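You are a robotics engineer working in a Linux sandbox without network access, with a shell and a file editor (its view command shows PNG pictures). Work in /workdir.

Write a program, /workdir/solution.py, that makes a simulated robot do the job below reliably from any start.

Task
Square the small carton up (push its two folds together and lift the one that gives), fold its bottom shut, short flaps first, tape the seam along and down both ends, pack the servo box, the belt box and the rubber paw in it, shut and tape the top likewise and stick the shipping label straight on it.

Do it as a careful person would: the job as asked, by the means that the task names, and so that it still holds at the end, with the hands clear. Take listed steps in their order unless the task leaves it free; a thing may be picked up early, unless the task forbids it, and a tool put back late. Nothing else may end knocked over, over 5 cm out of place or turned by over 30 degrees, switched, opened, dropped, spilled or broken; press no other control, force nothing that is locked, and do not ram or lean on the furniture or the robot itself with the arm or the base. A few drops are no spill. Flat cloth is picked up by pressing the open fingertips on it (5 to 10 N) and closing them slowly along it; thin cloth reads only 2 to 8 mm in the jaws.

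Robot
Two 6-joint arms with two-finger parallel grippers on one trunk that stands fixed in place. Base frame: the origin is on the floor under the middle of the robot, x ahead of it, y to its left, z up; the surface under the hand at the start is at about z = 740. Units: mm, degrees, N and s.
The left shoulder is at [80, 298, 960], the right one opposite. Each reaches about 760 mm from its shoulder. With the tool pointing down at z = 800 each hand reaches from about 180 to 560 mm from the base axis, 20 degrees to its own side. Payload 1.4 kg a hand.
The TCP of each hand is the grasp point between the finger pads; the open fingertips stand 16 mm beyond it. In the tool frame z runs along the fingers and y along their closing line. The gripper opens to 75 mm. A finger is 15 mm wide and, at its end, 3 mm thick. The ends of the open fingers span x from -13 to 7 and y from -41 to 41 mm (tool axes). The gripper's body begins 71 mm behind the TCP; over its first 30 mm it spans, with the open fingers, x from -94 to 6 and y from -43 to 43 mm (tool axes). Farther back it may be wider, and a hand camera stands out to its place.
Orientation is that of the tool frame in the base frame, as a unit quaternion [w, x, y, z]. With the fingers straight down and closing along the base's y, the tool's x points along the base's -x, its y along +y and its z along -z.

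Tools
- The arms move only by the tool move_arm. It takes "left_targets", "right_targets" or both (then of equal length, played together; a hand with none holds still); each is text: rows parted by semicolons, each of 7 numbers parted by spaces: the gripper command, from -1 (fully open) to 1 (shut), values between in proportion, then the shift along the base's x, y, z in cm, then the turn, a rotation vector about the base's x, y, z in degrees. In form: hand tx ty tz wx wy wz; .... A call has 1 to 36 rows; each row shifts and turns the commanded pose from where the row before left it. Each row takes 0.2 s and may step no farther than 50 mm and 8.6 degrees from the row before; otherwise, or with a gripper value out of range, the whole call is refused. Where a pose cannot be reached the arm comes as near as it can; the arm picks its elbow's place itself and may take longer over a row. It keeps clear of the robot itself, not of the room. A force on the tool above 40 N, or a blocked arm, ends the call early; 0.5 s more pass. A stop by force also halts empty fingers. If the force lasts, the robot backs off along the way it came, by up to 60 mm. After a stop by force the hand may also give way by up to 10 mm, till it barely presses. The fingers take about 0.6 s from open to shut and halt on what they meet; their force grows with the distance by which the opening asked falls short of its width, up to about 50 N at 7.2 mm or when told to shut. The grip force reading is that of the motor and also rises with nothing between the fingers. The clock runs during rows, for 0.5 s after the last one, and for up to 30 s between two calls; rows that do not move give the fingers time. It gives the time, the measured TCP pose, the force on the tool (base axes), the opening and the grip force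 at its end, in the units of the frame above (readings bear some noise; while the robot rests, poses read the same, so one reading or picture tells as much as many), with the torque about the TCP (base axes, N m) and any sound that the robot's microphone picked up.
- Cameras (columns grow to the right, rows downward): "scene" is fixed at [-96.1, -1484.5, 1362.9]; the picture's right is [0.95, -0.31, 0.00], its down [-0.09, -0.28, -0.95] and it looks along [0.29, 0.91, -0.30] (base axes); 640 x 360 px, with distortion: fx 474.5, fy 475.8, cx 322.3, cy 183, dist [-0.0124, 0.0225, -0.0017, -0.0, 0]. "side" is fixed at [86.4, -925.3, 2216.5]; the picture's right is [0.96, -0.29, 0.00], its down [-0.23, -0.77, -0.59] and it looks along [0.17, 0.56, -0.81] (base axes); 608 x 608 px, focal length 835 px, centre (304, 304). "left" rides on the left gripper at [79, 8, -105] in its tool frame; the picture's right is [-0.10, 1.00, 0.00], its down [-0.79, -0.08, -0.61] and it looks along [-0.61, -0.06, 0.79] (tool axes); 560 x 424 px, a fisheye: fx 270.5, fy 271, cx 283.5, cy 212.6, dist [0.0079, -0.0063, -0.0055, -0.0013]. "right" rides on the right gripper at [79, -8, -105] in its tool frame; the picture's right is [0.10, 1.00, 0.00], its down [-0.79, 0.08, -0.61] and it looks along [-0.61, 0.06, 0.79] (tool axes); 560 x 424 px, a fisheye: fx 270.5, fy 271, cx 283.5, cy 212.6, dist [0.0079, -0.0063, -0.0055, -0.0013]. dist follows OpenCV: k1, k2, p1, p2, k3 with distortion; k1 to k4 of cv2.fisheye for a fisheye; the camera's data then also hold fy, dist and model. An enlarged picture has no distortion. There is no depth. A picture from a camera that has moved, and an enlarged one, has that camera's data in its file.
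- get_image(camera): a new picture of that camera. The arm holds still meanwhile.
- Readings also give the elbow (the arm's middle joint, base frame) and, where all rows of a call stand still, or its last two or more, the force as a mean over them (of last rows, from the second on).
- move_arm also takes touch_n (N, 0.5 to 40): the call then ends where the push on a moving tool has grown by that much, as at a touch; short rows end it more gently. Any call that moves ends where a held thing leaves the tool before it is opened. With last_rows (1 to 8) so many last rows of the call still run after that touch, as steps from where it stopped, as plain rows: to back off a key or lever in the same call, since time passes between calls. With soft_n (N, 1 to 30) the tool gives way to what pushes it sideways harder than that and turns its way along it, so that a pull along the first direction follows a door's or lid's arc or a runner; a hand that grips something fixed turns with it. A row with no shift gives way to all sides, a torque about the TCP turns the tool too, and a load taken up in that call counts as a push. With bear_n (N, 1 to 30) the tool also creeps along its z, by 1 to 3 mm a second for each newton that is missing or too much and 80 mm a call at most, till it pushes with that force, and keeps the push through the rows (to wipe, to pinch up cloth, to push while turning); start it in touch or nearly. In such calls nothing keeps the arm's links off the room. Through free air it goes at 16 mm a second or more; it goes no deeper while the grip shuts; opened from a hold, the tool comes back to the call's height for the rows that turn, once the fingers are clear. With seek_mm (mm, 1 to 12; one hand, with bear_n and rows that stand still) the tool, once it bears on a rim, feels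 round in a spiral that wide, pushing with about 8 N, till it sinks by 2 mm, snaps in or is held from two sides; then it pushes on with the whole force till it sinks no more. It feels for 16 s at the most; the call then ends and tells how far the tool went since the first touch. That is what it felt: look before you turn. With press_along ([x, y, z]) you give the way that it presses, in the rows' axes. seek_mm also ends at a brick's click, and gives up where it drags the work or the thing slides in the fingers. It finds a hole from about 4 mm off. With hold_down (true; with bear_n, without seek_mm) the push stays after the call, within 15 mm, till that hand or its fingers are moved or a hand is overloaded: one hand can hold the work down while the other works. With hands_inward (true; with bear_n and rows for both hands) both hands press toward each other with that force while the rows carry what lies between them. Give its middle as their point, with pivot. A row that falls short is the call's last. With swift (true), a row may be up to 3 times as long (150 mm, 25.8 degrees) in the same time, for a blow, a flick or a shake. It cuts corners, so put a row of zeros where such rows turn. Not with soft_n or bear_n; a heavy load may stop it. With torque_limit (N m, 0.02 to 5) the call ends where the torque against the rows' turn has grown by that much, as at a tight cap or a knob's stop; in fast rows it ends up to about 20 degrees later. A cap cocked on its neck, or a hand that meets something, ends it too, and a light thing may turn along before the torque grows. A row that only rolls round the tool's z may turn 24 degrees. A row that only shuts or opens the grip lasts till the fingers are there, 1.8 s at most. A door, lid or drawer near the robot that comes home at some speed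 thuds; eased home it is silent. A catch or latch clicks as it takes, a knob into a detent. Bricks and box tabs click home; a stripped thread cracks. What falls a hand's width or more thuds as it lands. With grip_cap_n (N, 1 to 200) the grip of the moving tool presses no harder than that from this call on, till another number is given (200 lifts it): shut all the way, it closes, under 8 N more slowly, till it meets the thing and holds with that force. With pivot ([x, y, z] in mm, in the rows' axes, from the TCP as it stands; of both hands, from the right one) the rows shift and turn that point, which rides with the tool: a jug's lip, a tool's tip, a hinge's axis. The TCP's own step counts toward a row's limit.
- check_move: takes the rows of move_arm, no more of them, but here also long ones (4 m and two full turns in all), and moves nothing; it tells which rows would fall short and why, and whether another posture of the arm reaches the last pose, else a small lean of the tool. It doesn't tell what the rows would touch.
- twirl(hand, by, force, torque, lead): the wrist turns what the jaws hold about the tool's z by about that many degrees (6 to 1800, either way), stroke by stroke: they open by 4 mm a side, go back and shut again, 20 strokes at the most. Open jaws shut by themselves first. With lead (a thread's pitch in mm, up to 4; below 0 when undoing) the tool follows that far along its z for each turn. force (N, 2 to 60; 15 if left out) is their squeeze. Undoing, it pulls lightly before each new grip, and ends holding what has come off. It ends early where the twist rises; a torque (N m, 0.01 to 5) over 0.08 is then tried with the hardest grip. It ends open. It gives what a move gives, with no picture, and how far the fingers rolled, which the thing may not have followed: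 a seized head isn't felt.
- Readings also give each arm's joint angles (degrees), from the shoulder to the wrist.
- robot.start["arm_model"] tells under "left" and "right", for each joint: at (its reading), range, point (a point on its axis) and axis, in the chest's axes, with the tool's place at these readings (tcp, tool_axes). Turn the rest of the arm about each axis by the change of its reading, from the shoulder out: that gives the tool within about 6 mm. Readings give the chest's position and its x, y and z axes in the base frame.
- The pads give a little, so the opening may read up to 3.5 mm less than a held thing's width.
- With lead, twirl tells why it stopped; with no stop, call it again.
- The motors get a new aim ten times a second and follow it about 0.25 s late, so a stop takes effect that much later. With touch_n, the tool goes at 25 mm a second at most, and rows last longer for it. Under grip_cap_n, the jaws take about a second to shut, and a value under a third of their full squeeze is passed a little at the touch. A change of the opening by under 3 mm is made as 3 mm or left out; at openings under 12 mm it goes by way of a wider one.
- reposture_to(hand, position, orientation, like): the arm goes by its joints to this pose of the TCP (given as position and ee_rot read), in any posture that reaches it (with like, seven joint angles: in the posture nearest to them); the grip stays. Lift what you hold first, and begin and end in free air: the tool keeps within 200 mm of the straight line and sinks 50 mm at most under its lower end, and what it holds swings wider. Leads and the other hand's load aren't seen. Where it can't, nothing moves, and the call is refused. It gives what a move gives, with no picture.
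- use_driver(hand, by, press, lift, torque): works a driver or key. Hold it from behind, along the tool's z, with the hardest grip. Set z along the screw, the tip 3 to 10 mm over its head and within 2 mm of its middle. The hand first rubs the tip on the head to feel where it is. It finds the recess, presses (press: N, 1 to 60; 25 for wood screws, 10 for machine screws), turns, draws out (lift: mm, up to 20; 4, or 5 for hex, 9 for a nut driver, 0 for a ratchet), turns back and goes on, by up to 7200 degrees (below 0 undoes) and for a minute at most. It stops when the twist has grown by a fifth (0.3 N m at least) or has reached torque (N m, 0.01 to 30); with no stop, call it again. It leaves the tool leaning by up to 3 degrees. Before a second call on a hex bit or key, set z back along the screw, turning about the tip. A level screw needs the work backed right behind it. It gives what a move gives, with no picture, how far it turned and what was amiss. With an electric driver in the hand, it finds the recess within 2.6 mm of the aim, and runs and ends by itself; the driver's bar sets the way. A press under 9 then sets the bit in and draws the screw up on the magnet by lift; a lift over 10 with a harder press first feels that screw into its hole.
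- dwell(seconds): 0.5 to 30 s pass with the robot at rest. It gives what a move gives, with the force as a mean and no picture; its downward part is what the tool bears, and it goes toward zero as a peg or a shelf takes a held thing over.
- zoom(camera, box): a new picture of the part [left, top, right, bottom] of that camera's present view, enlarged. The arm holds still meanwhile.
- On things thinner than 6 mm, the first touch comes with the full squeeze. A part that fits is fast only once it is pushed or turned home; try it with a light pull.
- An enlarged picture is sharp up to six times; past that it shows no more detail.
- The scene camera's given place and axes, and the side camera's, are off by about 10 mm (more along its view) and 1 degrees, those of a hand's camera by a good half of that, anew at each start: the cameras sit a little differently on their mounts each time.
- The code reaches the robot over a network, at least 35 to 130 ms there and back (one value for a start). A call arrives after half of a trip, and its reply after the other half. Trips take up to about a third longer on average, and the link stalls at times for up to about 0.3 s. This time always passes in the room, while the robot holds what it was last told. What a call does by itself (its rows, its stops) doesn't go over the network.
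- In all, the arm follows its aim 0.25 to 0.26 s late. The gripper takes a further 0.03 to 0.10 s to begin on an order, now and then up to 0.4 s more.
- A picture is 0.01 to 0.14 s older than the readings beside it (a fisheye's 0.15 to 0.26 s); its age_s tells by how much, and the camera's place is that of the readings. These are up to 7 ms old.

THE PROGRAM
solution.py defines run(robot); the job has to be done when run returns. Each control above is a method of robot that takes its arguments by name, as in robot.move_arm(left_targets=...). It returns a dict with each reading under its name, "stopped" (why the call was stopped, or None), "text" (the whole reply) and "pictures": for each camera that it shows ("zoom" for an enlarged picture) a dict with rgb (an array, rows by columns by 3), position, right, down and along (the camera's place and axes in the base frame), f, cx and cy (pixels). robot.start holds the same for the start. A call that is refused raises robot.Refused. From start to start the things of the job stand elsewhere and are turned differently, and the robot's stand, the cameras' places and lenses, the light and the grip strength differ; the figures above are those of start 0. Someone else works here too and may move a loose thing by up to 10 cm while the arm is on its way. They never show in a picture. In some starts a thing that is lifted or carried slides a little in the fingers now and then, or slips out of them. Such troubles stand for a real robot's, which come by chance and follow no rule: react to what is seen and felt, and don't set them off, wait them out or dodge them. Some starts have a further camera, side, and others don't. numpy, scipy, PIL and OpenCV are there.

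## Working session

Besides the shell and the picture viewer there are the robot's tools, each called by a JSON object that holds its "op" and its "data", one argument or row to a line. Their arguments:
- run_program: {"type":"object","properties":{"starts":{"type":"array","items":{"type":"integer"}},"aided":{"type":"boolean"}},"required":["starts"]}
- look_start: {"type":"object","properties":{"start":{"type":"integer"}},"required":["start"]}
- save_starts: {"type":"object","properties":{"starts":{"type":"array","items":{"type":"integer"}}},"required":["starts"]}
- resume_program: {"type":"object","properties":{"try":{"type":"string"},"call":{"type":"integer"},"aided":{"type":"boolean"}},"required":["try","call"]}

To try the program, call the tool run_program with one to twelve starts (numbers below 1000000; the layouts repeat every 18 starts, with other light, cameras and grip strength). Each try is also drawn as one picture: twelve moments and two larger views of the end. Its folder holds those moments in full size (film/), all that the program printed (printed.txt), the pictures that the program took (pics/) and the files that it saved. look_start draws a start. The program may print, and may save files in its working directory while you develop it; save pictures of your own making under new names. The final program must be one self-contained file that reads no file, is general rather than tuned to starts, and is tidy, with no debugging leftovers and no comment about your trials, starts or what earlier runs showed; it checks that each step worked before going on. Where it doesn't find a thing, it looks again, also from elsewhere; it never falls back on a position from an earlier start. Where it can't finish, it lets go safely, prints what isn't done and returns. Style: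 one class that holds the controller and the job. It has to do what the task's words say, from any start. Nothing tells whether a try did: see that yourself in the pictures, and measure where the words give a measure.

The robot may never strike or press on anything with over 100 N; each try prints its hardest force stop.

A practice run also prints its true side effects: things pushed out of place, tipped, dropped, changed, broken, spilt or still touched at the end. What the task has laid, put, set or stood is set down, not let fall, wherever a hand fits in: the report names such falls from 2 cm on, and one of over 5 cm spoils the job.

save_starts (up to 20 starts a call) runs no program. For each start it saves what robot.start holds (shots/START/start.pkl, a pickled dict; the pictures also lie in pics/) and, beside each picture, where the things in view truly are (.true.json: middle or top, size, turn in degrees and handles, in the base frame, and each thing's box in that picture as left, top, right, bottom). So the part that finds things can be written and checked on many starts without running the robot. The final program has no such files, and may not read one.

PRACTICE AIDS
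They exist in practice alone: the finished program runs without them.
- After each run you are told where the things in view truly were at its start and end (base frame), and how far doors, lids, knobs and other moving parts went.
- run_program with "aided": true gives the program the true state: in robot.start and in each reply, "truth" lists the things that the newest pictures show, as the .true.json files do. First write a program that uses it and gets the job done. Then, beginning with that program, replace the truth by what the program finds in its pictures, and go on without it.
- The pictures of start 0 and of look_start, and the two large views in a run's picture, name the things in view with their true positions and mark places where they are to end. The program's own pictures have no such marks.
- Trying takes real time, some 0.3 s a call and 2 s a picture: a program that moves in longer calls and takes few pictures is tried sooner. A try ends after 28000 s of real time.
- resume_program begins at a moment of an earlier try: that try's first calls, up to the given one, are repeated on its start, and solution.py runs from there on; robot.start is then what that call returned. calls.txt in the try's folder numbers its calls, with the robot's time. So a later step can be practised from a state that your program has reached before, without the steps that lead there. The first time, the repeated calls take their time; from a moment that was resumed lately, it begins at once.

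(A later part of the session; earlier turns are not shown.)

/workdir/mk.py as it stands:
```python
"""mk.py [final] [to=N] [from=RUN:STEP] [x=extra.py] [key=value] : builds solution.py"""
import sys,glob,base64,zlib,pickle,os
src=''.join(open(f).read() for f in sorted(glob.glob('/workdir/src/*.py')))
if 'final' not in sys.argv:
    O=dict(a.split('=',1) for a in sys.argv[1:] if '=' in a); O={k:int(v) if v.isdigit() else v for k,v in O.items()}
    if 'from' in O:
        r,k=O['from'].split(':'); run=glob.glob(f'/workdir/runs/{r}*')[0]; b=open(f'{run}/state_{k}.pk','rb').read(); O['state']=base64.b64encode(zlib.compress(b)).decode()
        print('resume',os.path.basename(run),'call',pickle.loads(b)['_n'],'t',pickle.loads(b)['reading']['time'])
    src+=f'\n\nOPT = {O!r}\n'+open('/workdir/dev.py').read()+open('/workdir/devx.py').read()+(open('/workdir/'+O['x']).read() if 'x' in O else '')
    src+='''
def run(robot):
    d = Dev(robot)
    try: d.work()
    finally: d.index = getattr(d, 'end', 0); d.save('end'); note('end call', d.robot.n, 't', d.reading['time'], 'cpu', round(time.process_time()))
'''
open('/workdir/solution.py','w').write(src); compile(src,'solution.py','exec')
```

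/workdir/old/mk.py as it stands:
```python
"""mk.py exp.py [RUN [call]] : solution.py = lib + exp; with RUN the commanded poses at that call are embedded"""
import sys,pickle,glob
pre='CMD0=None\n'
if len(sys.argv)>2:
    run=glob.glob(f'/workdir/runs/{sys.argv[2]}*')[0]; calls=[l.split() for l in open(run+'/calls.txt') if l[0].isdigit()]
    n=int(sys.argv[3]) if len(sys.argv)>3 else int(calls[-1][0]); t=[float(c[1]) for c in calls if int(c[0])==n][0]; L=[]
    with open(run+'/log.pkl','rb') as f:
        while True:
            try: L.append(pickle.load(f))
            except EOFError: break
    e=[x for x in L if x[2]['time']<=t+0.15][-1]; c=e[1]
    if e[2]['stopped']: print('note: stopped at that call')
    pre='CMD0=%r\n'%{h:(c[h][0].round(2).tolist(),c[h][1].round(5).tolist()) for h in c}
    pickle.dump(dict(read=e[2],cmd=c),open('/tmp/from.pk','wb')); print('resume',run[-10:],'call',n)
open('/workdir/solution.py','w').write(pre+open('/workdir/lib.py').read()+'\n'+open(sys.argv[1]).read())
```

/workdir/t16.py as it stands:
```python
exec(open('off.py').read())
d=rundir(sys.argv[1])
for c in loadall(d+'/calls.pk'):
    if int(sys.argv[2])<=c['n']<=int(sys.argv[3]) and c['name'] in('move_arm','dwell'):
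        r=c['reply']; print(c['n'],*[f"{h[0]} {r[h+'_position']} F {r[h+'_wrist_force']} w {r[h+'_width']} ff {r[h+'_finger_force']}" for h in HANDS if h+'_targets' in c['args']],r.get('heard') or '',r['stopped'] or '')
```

```bash
cd /workdir && sed -n '/def run_tape/,/def tape(self)/p' src/f_job.py; awk '$1>=690 && $1<=735' runs/087_start69/moves.txt | cut -c1-170; python3 t16.py 087_start69 700 722 | cut -c1-150
```

```text
    def run_tape(self, held):
        """Roll the tape up the near end wall, along the seam and down the far wall, and cut it.

        Tells whether it went on in one piece: tape rips as it leaves the roll, and snaps where it parts.
        """
        frame, top, sounds = square_frame(self.carton), top_of(self.carton), set()

        def aim(x, z, lean, press=0, facing=0, drag=0):
            normal = frame.R @ mix(X, Z, facing)
            pose = Pose(at(frame, x, 0, top + z), frame.R @ spin(-Y, lean) @ stack(-Z, X, -Y))
            return self.gun_aim(held, pose, ROLLER, drag * frame.R @ mix(Z, -X, facing) - press * normal, 1, normal * bool(press))

        def roll(*where, step=5, gain=0.5, **how):
            self.drive(step, 4, gain, gain, right=aim(*where, **how))
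            sounds.update(re.findall('rip|snap', self.heard))

        def stick(*where, **how):
            for press in (3, 5, 6, 7):
                roll(*where, press, **how)
                if 'rip' in self.heard:
                    break
            return max(press, 5) + 1
        self.travel(right=aim(165, 10, -5))
        held = self.gun_in_hand(held)
        for x, gain in ((145, 0.7), (135, 0.5), (130, 0.3)):
            roll(x, -39, -5, step=10, gain=gain)
        free = self.lag['right'][:3].copy()
        press = stick(120, -39, -5)
        for z in (-30, -21, -14):
            roll(118, z, -5, press, drag=1.5)
        if 'rip' not in sounds:
            raise RuntimeError('the tape does not take hold')
        roll(118, -7, -5, 2, gain=0)
        self.lag['right'][:3] = free
        roll(114, 12, -5, gain=0, drag=1)
        roll(96, 12, -5, gain=0.3, facing=90, drag=1)
        roll(94, 7, -5, 9, 90, 1)
        roll(75, 7, -5, 9, 90, 2)
        self.withdraw('left', back=0, up=24)
        self.hold_flap()
        for x, lean in ((50, 8), (22, 20), (-8, 32), (-40, 42), (-70, 50), (-90, 52), (-100, 52)):
            roll(x, 7, lean, 9, 90, 2, step=8)
        self.lag['right'][:3] = free
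        roll(-104, 11, 52, gain=0)
        roll(-130, 11, 52, gain=0.3, facing=90, drag=1)
        for x, z in ((-132, -15), (-128, -17)):
            roll(x, z, 52, gain=0.3, facing=180, drag=1)
        press = stick(-122, -18, 52, facing=180, drag=1)
        roll(-122, -31, 52, press, 180, 2)
        whole = 'snap' not in sounds
        roll(-122, -44, 52, press, 180, 2)
        for lean in range(47, 20, -5):
            roll(-122, -44, lean, 3, 180)
            if 'snap' in self.heard:
                break
        roll(-142, -41, lean, step=10, gain=0)
        self.withdraw('left', up=60)
        self.travel(left=HOME)
        roll(-150, 45, lean, step=12, gain=0)
        return whole

    def tape(self):
690 stick | r at 534 -131 804 miss -5 2 -1 lag 2 0 -1 0 0 0 F 3 -2 -6 w 21.7 rip
691 run_tape | r at 533 -131 810 miss -6 3 1 lag 1 -0 -0 0 0 0 F 2 -1 -6 w 21.7 
692 run_tape | r at 533 -131 817 miss -6 3 3 lag 1 -0 1 0 1 0 F 6 -2 -6 w 21.7 rip
693 run_tape | r at 533 -130 827 miss -6 2 -0 lag 1 -1 1 1 1 0 F 1 -2 -5 w 21.7 
694 run_tape | r at 532 -130 839 miss -5 2 -4 lag 1 -1 1 1 1 0 F 2 -1 -5 w 21.7 
695 run_tape | r at 526 -128 854 miss -2 2 -1 lag 2 1 0 1 1 0 F 0 0 -7 w 21.7 
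696 run_tape | r at 497 -112 853 miss 12 -5 1 lag 6 -0 0 0 -0 0 F 6 0 -4 w 21.7 
697 run_tape | r at 493 -112 844 miss 14 -4 4 lag 13 -2 0 -1 -2 0 F 3 0 5 w 21.7 rip
698 run_tape | r at 483 -103 844 miss 7 -2 5 lag 16 -3 0 -1 -3 -0 F 3 -1 5 w 21.7 rip
699 withdraw | l at 385 -38 857 miss 2 -3 5 lag 0 0 0 0 0 0 F 2 -2 -2 w 30.1 
700 hold_flap | l at 401 11 872 miss 3 1 -6 lag 0 0 0 0 0 0 F -6 1 -0 w 0.0 
701 hold_flap | l at 403 11 861 miss 1 1 -10 lag 0 0 -4 0 0 0 F -0 -0 1 w 0.0 
702 hold_flap | l at 398 17 840 miss 7 -5 2 lag 3 -2 -3 0 0 0 F -1 1 8 w 0.0 
703 hold_flap | l at 398 18 839 miss 7 -6 4 lag 6 -4 -2 0 0 0 F -2 1 13 w 0.0 
704 run_tape | r at 467 -91 844 miss 2 -2 4 lag 17 -4 0 -1 -3 -1 F 3 0 6 w 21.7 rip
705 run_tape | r at 453 -80 844 miss -8 2 4 lag 13 -3 0 -1 -2 -0 F 3 -1 6 w 21.7 rip
706 run_tape | r at 426 -57 845 miss -6 -5 3 lag 10 -6 0 -1 -2 -1 F 4 0 4 w 21.7 
707 run_tape | r at 394 -40 846 miss -2 -5 2 lag 9 -8 0 -1 -2 -1 F 1 0 5 w 21.7 
708 run_tape | r at 370 -25 848 miss -3 -5 -0 lag 8 -11 0 -2 -1 -1 F 1 -0 5 w 21.7 snap, rip
709 run_tape | r at 352 -17 849 miss -2 -2 -0 lag 7 -11 0 -2 -1 -1 F 1 -2 6 w 21.7 rip
710 run_tape | r at 344 -13 849 miss -3 -1 -1 lag 5 -12 0 -2 -1 -2 F 2 -2 4 w 21.7 
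711 run_tape | r at 338 -9 854 miss 0 -3 -1 lag 2 1 0 -2 -1 -2 F 1 -2 -3 w 21.7 
712 run_tape | r at 315 11 855 miss 1 -9 -3 lag 3 -2 -1 -2 -1 -1 F 0 -2 -3 w 21.7 
713 run_tape | r at 315 5 827 miss -0 -2 -1 lag 2 -2 -1 -2 -1 -1 F 0 2 -4 w 21.7 
714 run_tape | r at 315 2 822 miss 3 -1 3 lag 3 -3 -0 -1 -1 -1 F -2 1 -2 w 21.7 
715 stick | r at 325 -13 820 miss -2 10 3 lag 5 1 1 -0 -0 0 F -3 4 -5 w 21.7 
716 stick | r at 328 -11 822 miss -5 8 2 lag 6 3 2 0 -0 1 F -4 2 -4 w 21.7 rip
717 run_tape | r at 329 -8 811 miss -6 6 -1 lag 7 3 1 1 -0 1 F -4 2 -2 w 21.7 rip
718 run_tape | r at 329 -8 798 miss -6 6 -1 lag 7 4 1 1 -0 1 F -5 2 -1 w 21.7 rip
719 run_tape | r at 332 -2 800 miss -9 -0 -3 lag 6 2 -1 0 0 1 F -1 4 -6 w 21.7 
720 run_tape | r at 331 -3 800 miss -8 1 -3 lag 5 1 -2 0 0 1 F -3 4 -5 w 21.7 snap
721 run_tape | r at 311 10 800 miss -5 -2 0 lag 5 1 -2 0 0 1 F 1 -1 -7 w 21.7 
722 withdraw | l at 395 39 921 miss 4 1 4 lag 0 0 0 0 0 0 F -0 1 -2 w 0.0 
724 run_tape | r at 304 16 883 miss -5 -3 3 lag 5 1 -2 0 0 1 F 0 -0 -6 w 21.7 
727 bring_gun_back | r at 420 -477 840 miss -2 4 -8 lag -2 3 -7 1 0 -0 F 0 0 -4 w 21.7 
728 bring_gun_back | r at 418 -474 834 miss 0 1 -2 lag -2 3 -8 1 0 -1 F -0 1 -3 w 21.7 
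729 bring_gun_back | r at 407 -631 791 miss -5 -3 -4 lag -5 1 -10 1 0 -1 F -5 6 -3 w 21.7 
730 lay_gun | r at 410 -637 768 miss -7 2 -6 lag -5 1 -10 1 0 -1 F 0 -2 1 w 22.0 
732 withdraw | r at 391 -639 848 miss -0 -3 9 lag 0 0 0 0 0 0 F 0 -0 -1 w 65.4 
700 l [406.5, 19.9, 884.5] F [-5.7, 1.1, -0.3] w 0.0 ff 46.4  
701 l [408.4, 19.6, 873.9] F [-0.3, -0.4, 1.2] w 0.0 ff 46.4  
702 l [403.0, 25.7, 852.6] F [-1.2, 1.4, 8.2] w 0.0 ff 45.7  
703 l [403.2, 26.6, 851.3] F [-1.7, 1.0, 13.4] w 0.0 ff 45.7  
704 r [474.3, -93.5, 1041.1] F [2.7, 0.3, 5.8] w 21.7 ff 59.6 rip 
705 r [421.3, -57.3, 1036.3] F [2.8, -0.7, 5.5] w 21.7 ff 59.9 rip 
706 r [361.9, -16.3, 1025.0] F [3.6, 0.5, 3.5] w 21.7 ff 59.5  
707 r [306.9, 16.4, 1010.8] F [0.9, 0.4, 4.7] w 21.7 ff 60.2  
708 r [263.7, 42.8, 995.6] F [0.7, -0.1, 4.7] w 21.7 ff 60.4 snap, rip 
709 r [241.8, 54.8, 990.5] F [0.7, -2.4, 5.5] w 21.7 ff 59.8 rip 
710 r [233.8, 60.6, 990.2] F [1.5, -2.5, 3.6] w 21.7 ff 60.4  
711 r [230.1, 70.8, 993.4] F [0.6, -2.5, -3.2] w 21.7 ff 59.6  
712 r [206.7, 87.3, 996.7] F [0.1, -2.3, -3.0] w 21.7 ff 59.8  
713 r [207.1, 84.3, 966.6] F [0.4, 1.8, -4.0] w 21.7 ff 60.1  
714 r [208.1, 80.6, 962.1] F [-1.6, 0.9, -1.9] w 21.7 ff 60.4  
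715 r [217.3, 71.0, 957.2] F [-3.0, 3.6, -4.7] w 21.7 ff 59.6  
716 r [219.6, 68.2, 960.5] F [-4.0, 2.2, -4.1] w 21.7 ff 59.7 rip 
717 r [220.9, 67.0, 951.9] F [-3.7, 2.5, -1.7] w 21.7 ff 59.7 rip 
718 r [220.7, 66.9, 938.9] F [-5.2, 2.3, -1.4] w 21.7 ff 60.2 rip 
719 r [232.5, 63.2, 952.6] F [-1.4, 3.5, -6.4] w 21.7 ff 59.6  
720 r [243.7, 55.5, 962.4] F [-3.0, 3.6, -5.1] w 21.7 ff 60.0 snap 
721 r [225.1, 65.5, 964.6] F [1.1, -1.3, -6.9] w 21.7 ff 59.9  
722 l [400.0, 47.9, 933.4] F [-0.4, 0.6, -1.6] w 0.0 ff 46.0  
```

```bash
cd /workdir && python3 mk.py && cp -r src old/src_089
```

```text
(no output)
```

{"op": "run_program", "data": {
  "starts": [102,106,107,108,109,110,112,113,114,115],
  "aided": true
}}

```text
start 102: the program ran to its end; ended at 2254 s after 932 calls; force stops 0; side effects: none; picture: runs/089_start102/film.png
truly, at the start (base frame, mm): small carton middle [504.0, -74.0, 742.0], turned -90.0 degrees; servo box middle [426.0, 326.0, 764.0], turned -92.0 degrees; small carton inside top [462.0, -74.0, 818.0], turned -90.0 degrees; belt box middle [503.0, 267.0, 761.0], turned -97.0 degrees; rubber paw middle [419.0, 222.0, 764.0], turned 85.0 degrees; shipping label middle [645.0, 190.0, 815.0], turned -92.0 degrees; small carton left bottom flap middle [422.0, -39.0, 748.0], turned to 0.0 degrees (shut 90.0, open 0.0); small carton front bottom flap middle [418.0, -74.0, 742.0], turned to 0.0 degrees (shut 90.0, open 0.0); shop rag middle [133.0, 772.0, 961.0], its own corners [[243.0, 658.0, 961.0], [249.0, 876.0, 961.0], [29.0, 882.0, 961.0], [23.0, 664.0, 961.0]], 100% lying open; small carton back bottom flap middle [417.0, -224.0, 751.0], turned to 0.0 degrees (shut 90.0, open 0.0); small carton left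 wall middle [504.0, -39.0, 748.0], turned to 2.0 degrees (shut 90.0, open 0.0); top tool chest drawer middle [-50.0, 617.0, 872.0], slid to 0.0 (shut 0.0, open 375.0); small carton right bottom flap middle [421.0, -259.0, 744.0], turned to -0.0 degrees (shut 90.0, open 0.0); small carton back wall middle [504.0, -224.0, 751.0], turned to 178.0 degrees (shut 90.0, open 0.0); second tool chest drawer middle [-50.0, 617.0, 779.0], slid to 0.0 (shut 0.0, open 375.0); small carton right wall middle [504.0, -259.0, 744.0], turned to 2.0 degrees (shut 90.0, open 0.0)
truly, at the end (base frame, mm): small carton middle [488.0, -19.0, 790.0], turned -47.0 degrees; servo box middle [419.0, -93.0, 759.0], turned -44.0 degrees; small carton inside top [432.0, -72.0, 748.0], turned -47.0 degrees; belt box middle [461.0, -46.0, 760.0], turned 131.0 degrees; rubber paw middle [423.0, -90.0, 792.0], turned -38.0 degrees; shipping label middle [412.0, -100.0, 840.0], turned -136.0 degrees; small carton left top flap middle [385.0, -19.0, 828.0], turned to 99.1 degrees (shut 90.0, open 0.0); small carton front top flap middle [461.0, -45.0, 838.0], turned to 90.5 degrees (shut 90.0, open 0.0); small carton back top flap middle [409.0, -103.0, 838.0], turned to 90.3 degrees (shut 90.0, open 0.0); small carton left wall middle [358.0, 7.0, 790.0], turned to 87.4 degrees (shut 90.0, open 0.0); small carton right top flap middle [484.0, -129.0, 830.0], turned to 96.3 degrees (shut 90.0, open 0.0); small carton back wall middle [381.0, -129.0, 790.0], turned to 92.6 degrees (shut 90.0, open 0.0); red tape gun middle [513.0, -420.0, 769.0], turned -7.0 degrees; small carton left bottom flap middle [385.0, -19.0, 745.0], turned to 89.7 degrees (shut 90.0, open 0.0); small carton front bottom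 flap middle [461.0, -45.0, 742.0], turned to 90.0 degrees (shut 90.0, open 0.0); small carton back bottom flap middle [409.0, -103.0, 742.0], turned to 90.0 degrees (shut 90.0, open 0.0)
truly, parts that move: small carton left bottom flap turns from 90 (shut) to 0 (open) degrees: 0 at the start, 0 to 169.7 on the way, 89.7 at the end; small carton front bottom flap turns from 90 (shut) to 0 (open) degrees: 0 at the start, -21.5 to 90.5 on the way, 90 at the end; small carton back bottom flap turns from 90 (shut) to 0 (open) degrees: 0 at the start, -13.7 to 90.5 on the way, 90 at the end; small carton left wall turns from 90 (shut) to 0 (open) degrees: 2 at the start, 2 to 135 on the way, 87.4 at the end; top tool chest drawer slides from 0 (shut) to 375 (open) mm: 0 at the start, 0 to 0 on the way, 0 at the end; small carton right bottom flap turns from 90 (shut) to 0 (open) degrees: -0 at the start, -1.1 to 165 on the way, 89.7 at the end; small carton back wall turns from 90 (shut) to 0 (open) degrees: 178 at the start, 45 to 178 on the way, 92.6 at the end; second tool chest drawer slides from 0 (shut) to 375 (open) mm: 0 at the start, 0 to 0 on the way, 0 at the end
Trouble: a move ended early: the left hand has lost what it held.
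The carton is packed, taped and labelled.

start 106: the program ran to its end; ended at 2248 s after 1034 calls; force stops 0; side effects: none; picture: runs/089_start106/film.png
truly, at the start (base frame, mm): small carton middle [433.0, 27.0, 742.0], turned -89.0 degrees; servo box middle [294.0, 316.0, 764.0], turned 7.0 degrees; small carton inside top [391.0, 26.0, 818.0], turned -89.0 degrees; belt box middle [340.0, 402.0, 761.0], turned 2.0 degrees; rubber paw middle [397.0, 326.0, 764.0], turned -176.0 degrees; shipping label middle [507.0, 309.0, 815.0], turned -87.0 degrees; order board middle [343.0, 358.0, 744.0], turned 4.0 degrees; small carton left bottom flap middle [350.0, 60.0, 748.0], turned to 0.0 degrees (shut 90.0, open 0.0); small carton front bottom flap middle [347.0, 25.0, 742.0], turned to 0.0 degrees (shut 90.0, open 0.0); small carton left wall middle [432.0, 62.0, 748.0], turned to 2.0 degrees (shut 90.0, open 0.0); small carton back bottom flap middle [350.0, -125.0, 751.0], turned to 0.0 degrees (shut 90.0, open 0.0); label feeder middle [533.0, 310.0, 777.0], turned -87.0 degrees; small carton right bottom flap middle [355.0, -160.0, 744.0], turned to -0.0 degrees (shut 90.0, open 0.0); small carton back wall middle [437.0, -123.0, 751.0], turned to 178.0 degrees (shut 90.0, open 0.0); small carton left top flap middle [514.0, 64.0, 748.0], turned to 0.0 degrees (shut 90.0, open 0.0); small carton right wall middle [438.0, -158.0, 744.0], turned to 2.0 degrees (shut 90.0, open 0.0)
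truly, at the end (base frame, mm): small carton middle [479.0, -26.0, 790.0], turned -46.0 degrees; servo box middle [409.0, -101.0, 759.0], turned 139.0 degrees; small carton inside top [424.0, -79.0, 748.0], turned -46.0 degrees; belt box middle [453.0, -56.0, 760.0], turned 134.0 degrees; rubber paw middle [424.0, -104.0, 792.0], turned -39.0 degrees; shipping label middle [410.0, -107.0, 840.0], turned -136.0 degrees; small carton front top flap middle [452.0, -52.0, 838.0], turned to 90.5 degrees (shut 90.0, open 0.0); small carton left top flap middle [376.0, -27.0, 828.0], turned to 98.9 degrees (shut 90.0, open 0.0); small carton back top flap middle [401.0, -110.0, 838.0], turned to 90.3 degrees (shut 90.0, open 0.0); small carton right top flap middle [476.0, -136.0, 829.0], turned to 97.1 degrees (shut 90.0, open 0.0); small carton left wall middle [348.0, -1.0, 790.0], turned to 87.4 degrees (shut 90.0, open 0.0); small carton back wall middle [373.0, -137.0, 790.0], turned to 92.6 degrees (shut 90.0, open 0.0); red tape gun middle [413.0, -387.0, 769.0], turned 3.0 degrees; small carton left bottom flap middle [376.0, -27.0, 745.0], turned to 89.7 degrees (shut 90.0, open 0.0); small carton front bottom flap middle [452.0, -52.0, 742.0], turned to 90.0 degrees (shut 90.0, open 0.0); small carton right wall middle [504.0, -162.0, 790.0], turned to 87.4 degrees (shut 90.0, open 0.0)
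truly, parts that move: small carton left bottom flap turns from 90 (shut) to 0 (open) degrees: 0 at the start, -0.5 to 170.3 on the way, 89.7 at the end; small carton front bottom flap turns from 90 (shut) to 0 (open) degrees: 0 at the start, -21.2 to 90.6 on the way, 90 at the end; small carton left wall turns from 90 (shut) to 0 (open) degrees: 2 at the start, 2 to 135 on the way, 87.4 at the end; small carton back bottom flap turns from 90 (shut) to 0 (open) degrees: 0 at the start, -15.8 to 90.5 on the way, 90 at the end; small carton right bottom flap turns from 90 (shut) to 0 (open) degrees: -0 at the start, -2.2 to 167.1 on the way, 89.7 at the end; small carton back wall turns from 90 (shut) to 0 (open) degrees: 178 at the start, 45 to 178 on the way, 92.6 at the end; small carton left top flap turns from 90 (shut) to 0 (open) degrees: 0 at the start, -0.1 to 169.5 on the way, 98.9 at the end; small carton right wall turns from 90 (shut) to 0 (open) degrees: 2 at the start, 2 to 135 on the way, 87.4 at the end
The carton is packed, taped and labelled.

start 107: the program ran to its end; ended at 1818 s after 819 calls; force stops 0; side effects: none; picture: runs/089_start107/film.png
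truly, at the start (base frame, mm): small carton middle [496.0, 32.0, 742.0], turned -106.0 degrees; servo box middle [446.0, 312.0, 764.0], turned 87.0 degrees; small carton inside top [456.0, 44.0, 818.0], turned -106.0 degrees; belt box middle [369.0, 372.0, 761.0], turned 82.0 degrees; rubber paw middle [454.0, 416.0, 764.0], turned -96.0 degrees; shipping label middle [601.0, 333.0, 815.0], turned -114.0 degrees; order board middle [413.0, 367.0, 744.0], turned 84.0 degrees; small carton back bottom flap middle [372.0, -88.0, 751.0], turned to 0.0 degrees (shut 90.0, open 0.0); small carton front bottom flap middle [413.0, 56.0, 742.0], turned to 0.0 degrees (shut 90.0, open 0.0); small carton left bottom flap middle [427.0, 88.0, 748.0], turned to 0.0 degrees (shut 90.0, open 0.0); small carton back wall middle [455.0, -112.0, 751.0], turned to 178.0 degrees (shut 90.0, open 0.0); label feeder middle [624.0, 323.0, 777.0], turned -114.0 degrees; small carton left wall middle [506.0, 66.0, 748.0], turned to 2.0 degrees (shut 90.0, open 0.0); small carton back top flap middle [538.0, -136.0, 751.0], turned to 0.0 degrees (shut 90.0, open 0.0); small carton front top flap middle [579.0, 8.0, 742.0], turned to 0.0 degrees (shut 90.0, open 0.0); small carton left top flap middle [585.0, 43.0, 748.0], turned to 0.0 degrees (shut 90.0, open 0.0)
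truly, at the end (base frame, mm): small carton middle [491.0, -7.0, 790.0], turned -45.0 degrees; servo box middle [415.0, -82.0, 759.0], turned 137.0 degrees; small carton inside top [436.0, -61.0, 748.0], turned -45.0 degrees; belt box middle [461.0, -39.0, 760.0], turned 135.0 degrees; rubber paw middle [417.0, -78.0, 792.0], turned -66.0 degrees; shipping label middle [419.0, -86.0, 840.0], turned -136.0 degrees; small carton front top flap middle [464.0, -34.0, 838.0], turned to 90.5 degrees (shut 90.0, open 0.0); small carton left top flap middle [387.0, -10.0, 828.0], turned to 98.8 degrees (shut 90.0, open 0.0); small carton back top flap middle [413.0, -93.0, 838.0], turned to 90.1 degrees (shut 90.0, open 0.0); small carton right top flap middle [489.0, -117.0, 830.0], turned to 96.4 degrees (shut 90.0, open 0.0); small carton left wall middle [360.0, 16.0, 790.0], turned to 87.4 degrees (shut 90.0, open 0.0); small carton back wall middle [386.0, -120.0, 790.0], turned to 92.6 degrees (shut 90.0, open 0.0); red tape gun middle [488.0, -357.0, 769.0], turned 9.0 degrees; small carton left bottom flap middle [388.0, -10.0, 745.0], turned to 89.7 degrees (shut 90.0, open 0.0); small carton right wall middle [517.0, -143.0, 790.0], turned to 87.4 degrees (shut 90.0, open 0.0); small carton front bottom flap middle [464.0, -34.0, 742.0], turned to 90.0 degrees (shut 90.0, open 0.0)
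truly, parts that move: small carton back bottom flap turns from 90 (shut) to 0 (open) degrees: 0 at the start, -13.7 to 90.6 on the way, 90 at the end; small carton front bottom flap turns from 90 (shut) to 0 (open) degrees: 0 at the start, -20.1 to 90.6 on the way, 90 at the end; small carton left bottom flap turns from 90 (shut) to 0 (open) degrees: 0 at the start, 0 to 169.3 on the way, 89.7 at the end; small carton back wall turns from 90 (shut) to 0 (open) degrees: 178 at the start, 45 to 178 on the way, 92.6 at the end; small carton left wall turns from 90 (shut) to 0 (open) degrees: 2 at the start, 2 to 135 on the way, 87.4 at the end; small carton back top flap turns from 90 (shut) to 0 (open) degrees: 0 at the start, -20.2 to 90.5 on the way, 90.1 at the end; small carton front top flap turns from 90 (shut) to 0 (open) degrees: 0 at the start, -16.5 to 90.5 on the way, 90.5 at the end; small carton left top flap turns from 90 (shut) to 0 (open) degrees: 0 at the start, -1.3 to 168.7 on the way, 98.8 at the end
The carton is packed, taped and labelled.

start 108: the program ran to its end; ended at 1798 s after 821 calls; force stops 0; side effects: none; picture: runs/089_start108/film.png
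truly, at the start (base frame, mm): small carton middle [419.0, -71.0, 742.0], turned -84.0 degrees; servo box middle [389.0, 237.0, 764.0], turned 114.0 degrees; small carton inside top [378.0, -75.0, 818.0], turned -84.0 degrees; belt box middle [294.0, 255.0, 761.0], turned 109.0 degrees; rubber paw middle [349.0, 333.0, 764.0], turned -69.0 degrees; shipping label middle [541.0, 209.0, 815.0], turned -98.0 degrees; order board middle [335.0, 271.0, 744.0], turned 111.0 degrees; small carton left bottom flap middle [334.0, -44.0, 748.0], turned to 0.0 degrees (shut 90.0, open 0.0); small carton front bottom flap middle [333.0, -80.0, 742.0], turned to 0.0 degrees (shut 90.0, open 0.0); small carton left wall middle [416.0, -36.0, 748.0], turned to 2.0 degrees (shut 90.0, open 0.0); small carton back bottom flap middle [348.0, -229.0, 751.0], turned to 0.0 degrees (shut 90.0, open 0.0); small carton left top flap middle [498.0, -28.0, 748.0], turned to 0.0 degrees (shut 90.0, open 0.0); small carton front top flap middle [505.0, -63.0, 742.0], turned to 0.0 degrees (shut 90.0, open 0.0); small carton back wall middle [434.0, -220.0, 751.0], turned to 178.0 degrees (shut 90.0, open 0.0); label feeder middle [567.0, 205.0, 777.0], turned -98.0 degrees; small carton right bottom flap middle [356.0, -263.0, 744.0], turned to -0.0 degrees (shut 90.0, open 0.0)
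truly, at the end (base frame, mm): small carton middle [479.0, -21.0, 790.0], turned -45.0 degrees; servo box middle [411.0, -98.0, 759.0], turned -43.0 degrees; small carton inside top [425.0, -76.0, 748.0], turned -45.0 degrees; belt box middle [451.0, -52.0, 760.0], turned -47.0 degrees; rubber paw middle [413.0, -92.0, 792.0], turned 154.0 degrees; shipping label middle [408.0, -103.0, 840.0], turned -134.0 degrees; small carton left top flap middle [376.0, -25.0, 829.0], turned to 98.4 degrees (shut 90.0, open 0.0); small carton front top flap middle [452.0, -48.0, 838.0], turned to 90.4 degrees (shut 90.0, open 0.0); small carton back top flap middle [402.0, -108.0, 838.0], turned to 90.2 degrees (shut 90.0, open 0.0); small carton left wall middle [348.0, 1.0, 790.0], turned to 87.4 degrees (shut 90.0, open 0.0); small carton right top flap middle [479.0, -131.0, 829.0], turned to 97.7 degrees (shut 90.0, open 0.0); small carton back wall middle [375.0, -135.0, 790.0], turned to 92.6 degrees (shut 90.0, open 0.0); red tape gun middle [395.0, -503.0, 769.0], turned 8.0 degrees; small carton left bottom flap middle [376.0, -25.0, 745.0], turned to 89.7 degrees (shut 90.0, open 0.0); small carton front bottom flap middle [452.0, -48.0, 742.0], turned to 90.0 degrees (shut 90.0, open 0.0); small carton back bottom flap middle [402.0, -108.0, 742.0], turned to 90.0 degrees (shut 90.0, open 0.0)
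truly, parts that move: small carton left bottom flap turns from 90 (shut) to 0 (open) degrees: 0 at the start, 0 to 169.4 on the way, 89.7 at the end; small carton front bottom flap turns from 90 (shut) to 0 (open) degrees: 0 at the start, -20.5 to 90.6 on the way, 90 at the end; small carton left wall turns from 90 (shut) to 0 (open) degrees: 2 at the start, 2 to 135 on the way, 87.4 at the end; small carton back bottom flap turns from 90 (shut) to 0 (open) degrees: 0 at the start, -14.3 to 90.6 on the way, 90 at the end; small carton left top flap turns from 90 (shut) to 0 (open) degrees: 0 at the start, -1 to 168.7 on the way, 98.4 at the end; small carton front top flap turns from 90 (shut) to 0 (open) degrees: 0 at the start, -16.1 to 90.5 on the way, 90.4 at the end; small carton back wall turns from 90 (shut) to 0 (open) degrees: 178 at the start, 45 to 178 on the way, 92.6 at the end; small carton right bottom flap turns from 90 (shut) to 0 (open) degrees: -0 at the start, -2 to 171 on the way, 89.7 at the end
The carton is packed, taped and labelled.

start 109: the program ran to its end; ended at 1952 s after 859 calls; force stops 0; side effects: none; picture: runs/089_start109/film.png
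truly, at the start (base frame, mm): servo box middle [398.0, 124.0, 764.0], turned 80.0 degrees; small carton inside top [454.0, -85.0, 818.0], turned -97.0 degrees; belt box middle [330.0, 193.0, 761.0], turned 75.0 degrees; rubber paw middle [419.0, 226.0, 764.0], turned -103.0 degrees; shipping label middle [556.0, 227.0, 815.0], turned -91.0 degrees; small carton front bottom flap middle [410.0, -79.0, 742.0], turned to 0.0 degrees (shut 90.0, open 0.0); small carton left bottom flap middle [418.0, -45.0, 748.0], turned to 0.0 degrees (shut 90.0, open 0.0); order board middle [373.0, 183.0, 744.0], turned 77.0 degrees; small carton back bottom flap middle [391.0, -228.0, 751.0], turned to 0.0 degrees (shut 90.0, open 0.0); small carton left wall middle [500.0, -55.0, 748.0], turned to 2.0 degrees (shut 90.0, open 0.0); small carton right bottom flap middle [391.0, -263.0, 744.0], turned to -0.0 degrees (shut 90.0, open 0.0); small carton back wall middle [477.0, -239.0, 751.0], turned to 178.0 degrees (shut 90.0, open 0.0); small carton right wall middle [473.0, -274.0, 744.0], turned to 2.0 degrees (shut 90.0, open 0.0); small carton left top flap middle [582.0, -66.0, 748.0], turned to 0.0 degrees (shut 90.0, open 0.0); small carton front top flap middle [581.0, -101.0, 742.0], turned to 0.0 degrees (shut 90.0, open 0.0); small carton back top flap middle [563.0, -250.0, 751.0], turned to 0.0 degrees (shut 90.0, open 0.0)
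truly, at the end (base frame, mm): small carton middle [501.0, -48.0, 790.0], turned -47.0 degrees; servo box middle [428.0, -117.0, 759.0], turned 135.0 degrees; small carton inside top [446.0, -101.0, 748.0], turned -47.0 degrees; belt box middle [477.0, -77.0, 760.0], turned -46.0 degrees; shipping label middle [427.0, -126.0, 840.0], turned -136.0 degrees; small carton left top flap middle [398.0, -48.0, 828.0], turned to 99.2 degrees (shut 90.0, open 0.0); small carton front top flap middle [474.0, -74.0, 838.0], turned to 90.4 degrees (shut 90.0, open 0.0); small carton back top flap middle [422.0, -132.0, 838.0], turned to 90.2 degrees (shut 90.0, open 0.0); small carton left wall middle [371.0, -22.0, 790.0], turned to 87.4 degrees (shut 90.0, open 0.0); small carton right top flap middle [497.0, -158.0, 830.0], turned to 96.1 degrees (shut 90.0, open 0.0); red tape gun middle [477.0, -438.0, 769.0], turned 5.0 degrees; small carton back wall middle [394.0, -158.0, 790.0], turned to 92.6 degrees (shut 90.0, open 0.0); small carton left bottom flap middle [398.0, -48.0, 745.0], turned to 89.7 degrees (shut 90.0, open 0.0); small carton front bottom flap middle [474.0, -74.0, 742.0], turned to 90.0 degrees (shut 90.0, open 0.0); small carton right wall middle [525.0, -184.0, 790.0], turned to 87.4 degrees (shut 90.0, open 0.0); small carton back bottom flap middle [422.0, -132.0, 742.0], turned to 90.0 degrees (shut 90.0, open 0.0)
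truly, parts that move: small carton front bottom flap turns from 90 (shut) to 0 (open) degrees: 0 at the start, -20 to 90.6 on the way, 90 at the end; small carton left bottom flap turns from 90 (shut) to 0 (open) degrees: 0 at the start, 0 to 169.8 on the way, 89.7 at the end; small carton back bottom flap turns from 90 (shut) to 0 (open) degrees: 0 at the start, -12.4 to 90.5 on the way, 90 at the end; small carton left wall turns from 90 (shut) to 0 (open) degrees: 2 at the start, 2 to 135 on the way, 87.4 at the end; small carton right bottom flap turns from 90 (shut) to 0 (open) degrees: -0 at the start, -1.9 to 166.8 on the way, 89.7 at the end; small carton back wall turns from 90 (shut) to 0 (open) degrees: 178 at the start, 45 to 178 on the way, 92.6 at the end; small carton right wall turns from 90 (shut) to 0 (open) degrees: 2 at the start, 2 to 135 on the way, 87.4 at the end; small carton left top flap turns from 90 (shut) to 0 (open) degrees: 0 at the start, -0.6 to 169 on the way, 99.2 at the end
The carton is packed, taped and labelled.

start 110: the program ran to its end; ended at 1981 s after 867 calls; force stops 0; side effects: none; picture: runs/089_start110/film.png
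truly, at the start (base frame, mm): small carton middle [511.0, -93.0, 742.0], turned -179.0 degrees; servo box middle [440.0, 171.0, 764.0], turned 150.0 degrees; small carton inside top [510.0, -51.0, 818.0], turned -179.0 degrees; belt box middle [352.0, 130.0, 761.0], turned 145.0 degrees; rubber paw middle [352.0, 225.0, 764.0], turned -33.0 degrees; shipping label middle [552.0, 205.0, 815.0], turned -90.0 degrees; small carton back wall middle [361.0, -97.0, 751.0], turned to 178.0 degrees (shut 90.0, open 0.0); small carton right wall middle [326.0, -98.0, 744.0], turned to 2.0 degrees (shut 90.0, open 0.0); small carton right top flap middle [328.0, -180.0, 744.0], turned to -0.0 degrees (shut 90.0, open 0.0); small carton back top flap middle [363.0, -183.0, 751.0], turned to 0.0 degrees (shut 90.0, open 0.0); order board middle [376.0, 167.0, 744.0], turned 147.0 degrees; small carton right bottom flap middle [324.0, -15.0, 744.0], turned to -0.0 degrees (shut 90.0, open 0.0); small carton back bottom flap middle [359.0, -11.0, 751.0], turned to 0.0 degrees (shut 90.0, open 0.0); small carton front top flap middle [513.0, -179.0, 742.0], turned to 0.0 degrees (shut 90.0, open 0.0); label feeder middle [578.0, 205.0, 777.0], turned -90.0 degrees; small carton front bottom flap middle [509.0, -7.0, 742.0], turned to 0.0 degrees (shut 90.0, open 0.0)
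truly, at the end (base frame, mm): small carton middle [485.0, -69.0, 790.0], turned -47.0 degrees; servo box middle [416.0, -142.0, 759.0], turned -45.0 degrees; small carton inside top [429.0, -122.0, 748.0], turned -47.0 degrees; belt box middle [457.0, -100.0, 760.0], turned -48.0 degrees; rubber paw middle [420.0, -138.0, 792.0], turned -149.0 degrees; shipping label middle [413.0, -145.0, 840.0], turned -136.0 degrees; small carton left top flap middle [382.0, -69.0, 828.0], turned to 99.0 degrees (shut 90.0, open 0.0); small carton front top flap middle [457.0, -95.0, 838.0], turned to 90.5 degrees (shut 90.0, open 0.0); small carton back top flap middle [405.0, -153.0, 838.0], turned to 90.3 degrees (shut 90.0, open 0.0); small carton left wall middle [355.0, -42.0, 790.0], turned to 87.4 degrees (shut 90.0, open 0.0); small carton right top flap middle [481.0, -179.0, 828.0], turned to 98.6 degrees (shut 90.0, open 0.0); small carton back wall middle [377.0, -179.0, 790.0], turned to 92.6 degrees (shut 90.0, open 0.0); red tape gun middle [465.0, -456.0, 769.0], turned -1.0 degrees; small carton left bottom flap middle [382.0, -69.0, 745.0], turned to 89.7 degrees (shut 90.0, open 0.0); small carton front bottom flap middle [457.0, -95.0, 742.0], turned to 90.0 degrees (shut 90.0, open 0.0); small carton back bottom flap middle [405.0, -153.0, 742.0], turned to 90.0 degrees (shut 90.0, open 0.0)
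truly, parts that move: small carton back wall turns from 90 (shut) to 0 (open) degrees: 178 at the start, 45 to 178 on the way, 92.6 at the end; small carton right wall turns from 90 (shut) to 0 (open) degrees: 2 at the start, 2 to 135 on the way, 87.4 at the end; small carton right top flap turns from 90 (shut) to 0 (open) degrees: -0 at the start, -3.7 to 169.8 on the way, 98.6 at the end; small carton back top flap turns from 90 (shut) to 0 (open) degrees: 0 at the start, -19.5 to 90.6 on the way, 90.3 at the end; small carton right bottom flap turns from 90 (shut) to 0 (open) degrees: -0 at the start, -3.6 to 170.1 on the way, 89.7 at the end; small carton back bottom flap turns from 90 (shut) to 0 (open) degrees: 0 at the start, -15.2 to 90.5 on the way, 90 at the end; small carton front top flap turns from 90 (shut) to 0 (open) degrees: 0 at the start, -16.1 to 90.5 on the way, 90.5 at the end; small carton front bottom flap turns from 90 (shut) to 0 (open) degrees: 0 at the start, -19.5 to 90.6 on the way, 90 at the end
The carton is packed, taped and labelled.

start 112: the program ran to its end; ended at 1971 s after 913 calls; force stops 0; side effects: none; picture: runs/089_start112/film.png
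truly, at the start (base frame, mm): small carton middle [509.0, 43.0, 742.0], turned -93.0 degrees; servo box middle [435.0, 254.0, 764.0], turned 94.0 degrees; small carton inside top [467.0, 45.0, 818.0], turned -93.0 degrees; belt box middle [352.0, 304.0, 761.0], turned 89.0 degrees; rubber paw middle [431.0, 357.0, 764.0], turned -89.0 degrees; shipping label middle [585.0, 303.0, 815.0], turned -91.0 degrees; order board middle [396.0, 305.0, 744.0], turned 91.0 degrees; small carton back bottom flap middle [415.0, -102.0, 751.0], turned to 0.0 degrees (shut 90.0, open 0.0); small carton front bottom flap middle [423.0, 48.0, 742.0], turned to 0.0 degrees (shut 90.0, open 0.0); small carton left bottom flap middle [429.0, 83.0, 748.0], turned to 0.0 degrees (shut 90.0, open 0.0); small carton right bottom flap middle [418.0, -137.0, 744.0], turned to -0.0 degrees (shut 90.0, open 0.0); small carton back wall middle [502.0, -106.0, 751.0], turned to 178.0 degrees (shut 90.0, open 0.0); small carton left wall middle [511.0, 78.0, 748.0], turned to 2.0 degrees (shut 90.0, open 0.0); small carton right wall middle [500.0, -142.0, 744.0], turned to 2.0 degrees (shut 90.0, open 0.0); label feeder middle [611.0, 302.0, 777.0], turned -91.0 degrees; small carton back top flap middle [588.0, -111.0, 751.0], turned to 0.0 degrees (shut 90.0, open 0.0)
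truly, at the end (base frame, mm): small carton middle [489.0, 10.0, 790.0], turned -43.0 degrees; servo box middle [422.0, -69.0, 759.0], turned -40.0 degrees; small carton inside top [437.0, -46.0, 748.0], turned -43.0 degrees; belt box middle [464.0, -24.0, 760.0], turned -43.0 degrees; rubber paw middle [424.0, -69.0, 792.0], turned -58.0 degrees; shipping label middle [421.0, -72.0, 840.0], turned -131.0 degrees; small carton back top flap middle [415.0, -79.0, 838.0], turned to 90.2 degrees (shut 90.0, open 0.0); small carton front top flap middle [463.0, -18.0, 838.0], turned to 90.4 degrees (shut 90.0, open 0.0); small carton left top flap middle [385.0, 3.0, 828.0], turned to 98.6 degrees (shut 90.0, open 0.0); small carton right top flap middle [493.0, -100.0, 830.0], turned to 96.8 degrees (shut 90.0, open 0.0); small carton left wall middle [357.0, 27.0, 790.0], turned to 87.4 degrees (shut 90.0, open 0.0); small carton back wall middle [390.0, -107.0, 790.0], turned to 92.6 degrees (shut 90.0, open 0.0); red tape gun middle [543.0, -361.0, 769.0], turned 10.0 degrees; small carton right wall middle [522.0, -124.0, 790.0], turned to 87.4 degrees (shut 90.0, open 0.0); small carton left bottom flap middle [386.0, 2.0, 745.0], turned to 89.7 degrees (shut 90.0, open 0.0); small carton back bottom flap middle [415.0, -79.0, 742.0], turned to 90.0 degrees (shut 90.0, open 0.0)
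truly, parts that move: small carton back bottom flap turns from 90 (shut) to 0 (open) degrees: 0 at the start, -12.8 to 90.6 on the way, 90 at the end; small carton front bottom flap turns from 90 (shut) to 0 (open) degrees: 0 at the start, -19.3 to 90.5 on the way, 90 at the end; small carton left bottom flap turns from 90 (shut) to 0 (open) degrees: 0 at the start, 0 to 168.4 on the way, 89.7 at the end; small carton right bottom flap turns from 90 (shut) to 0 (open) degrees: -0 at the start, -2.7 to 171.1 on the way, 89.7 at the end; small carton back wall turns from 90 (shut) to 0 (open) degrees: 178 at the start, 45 to 178 on the way, 92.6 at the end; small carton left wall turns from 90 (shut) to 0 (open) degrees: 2 at the start, 2 to 135 on the way, 87.4 at the end; small carton right wall turns from 90 (shut) to 0 (open) degrees: 2 at the start, 2 to 135 on the way, 87.4 at the end; small carton back top flap turns from 90 (shut) to 0 (open) degrees: 0 at the start, -18.3 to 90.5 on the way, 90.2 at the end
Trouble: a move ended early: right hand out of reach, approached as far as the arm can: row 1 (row 1: the arm can't take that pose from this posture; short by 0.0 mm and 4.0.
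The carton is packed, taped and labelled.

start 113: the program ran to its end; ended at 1954 s after 903 calls; force stops 0; side effects: none; picture: runs/089_start113/film.png
truly, at the start (base frame, mm): small carton middle [440.0, -31.0, 742.0], turned -99.0 degrees; servo box middle [340.0, 317.0, 764.0], turned -87.0 degrees; small carton inside top [399.0, -24.0, 818.0], turned -99.0 degrees; belt box middle [422.0, 265.0, 761.0], turned -92.0 degrees; rubber paw middle [342.0, 213.0, 764.0], turned 90.0 degrees; shipping label middle [536.0, 204.0, 815.0], turned -105.0 degrees; order board middle [378.0, 265.0, 744.0], turned -90.0 degrees; small carton front bottom flap middle [355.0, -17.0, 742.0], turned to 0.0 degrees (shut 90.0, open 0.0); small carton left bottom flap middle [365.0, 17.0, 748.0], turned to 0.0 degrees (shut 90.0, open 0.0); small carton back bottom flap middle [330.0, -165.0, 751.0], turned to 0.0 degrees (shut 90.0, open 0.0); small carton left wall middle [446.0, 4.0, 748.0], turned to 2.0 degrees (shut 90.0, open 0.0); small carton back wall middle [416.0, -179.0, 751.0], turned to 178.0 degrees (shut 90.0, open 0.0); small carton right wall middle [410.0, -214.0, 744.0], turned to 2.0 degrees (shut 90.0, open 0.0); label feeder middle [561.0, 198.0, 777.0], turned -105.0 degrees; small carton left top flap middle [527.0, -10.0, 748.0], turned to 0.0 degrees (shut 90.0, open 0.0); small carton front top flap middle [525.0, -45.0, 742.0], turned to 0.0 degrees (shut 90.0, open 0.0)
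truly, at the end (base frame, mm): small carton middle [491.0, -4.0, 790.0], turned -44.0 degrees; servo box middle [419.0, -79.0, 759.0], turned -42.0 degrees; small carton inside top [437.0, -59.0, 748.0], turned -44.0 degrees; belt box middle [462.0, -35.0, 760.0], turned -44.0 degrees; rubber paw middle [419.0, -77.0, 792.0], turned 151.0 degrees; shipping label middle [422.0, -82.0, 840.0], turned -132.0 degrees; small carton left top flap middle [387.0, -9.0, 828.0], turned to 98.9 degrees (shut 90.0, open 0.0); small carton front top flap middle [464.0, -31.0, 838.0], turned to 90.1 degrees (shut 90.0, open 0.0); small carton back top flap middle [415.0, -92.0, 838.0], turned to 90.3 degrees (shut 90.0, open 0.0); small carton right top flap middle [492.0, -114.0, 828.0], turned to 99.6 degrees (shut 90.0, open 0.0); small carton left wall middle [359.0, 16.0, 790.0], turned to 87.4 degrees (shut 90.0, open 0.0); small carton back wall middle [389.0, -119.0, 790.0], turned to 92.6 degrees (shut 90.0, open 0.0); red tape gun middle [458.0, -418.0, 769.0], turned -12.0 degrees; small carton left bottom flap middle [388.0, -9.0, 745.0], turned to 89.7 degrees (shut 90.0, open 0.0); small carton front bottom flap middle [464.0, -31.0, 742.0], turned to 90.0 degrees (shut 90.0, open 0.0); small carton right wall middle [521.0, -139.0, 790.0], turned to 87.4 degrees (shut 90.0, open 0.0)
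truly, parts that move: small carton front bottom flap turns from 90 (shut) to 0 (open) degrees: 0 at the start, -20.9 to 90.6 on the way, 90 at the end; small carton left bottom flap turns from 90 (shut) to 0 (open) degrees: 0 at the start, 0 to 169 on the way, 89.7 at the end; small carton back bottom flap turns from 90 (shut) to 0 (open) degrees: 0 at the start, -14.9 to 90.6 on the way, 90 at the end; small carton left wall turns from 90 (shut) to 0 (open) degrees: 2 at the start, 2 to 135 on the way, 87.4 at the end; small carton back wall turns from 90 (shut) to 0 (open) degrees: 178 at the start, 45 to 178 on the way, 92.6 at the end; small carton right wall turns from 90 (shut) to 0 (open) degrees: 2 at the start, 2 to 135 on the way, 87.4 at the end; small carton left top flap turns from 90 (shut) to 0 (open) degrees: 0 at the start, 0 to 168.7 on the way, 98.9 at the end; small carton front top flap turns from 90 (shut) to 0 (open) degrees: 0 at the start, -17.4 to 90.1 on the way, 90.1 at the end
The carton is packed, taped and labelled.

start 114: the program ran to its end; ended at 1914 s after 833 calls; force stops 0; side effects: none; picture: runs/089_start114/film.png
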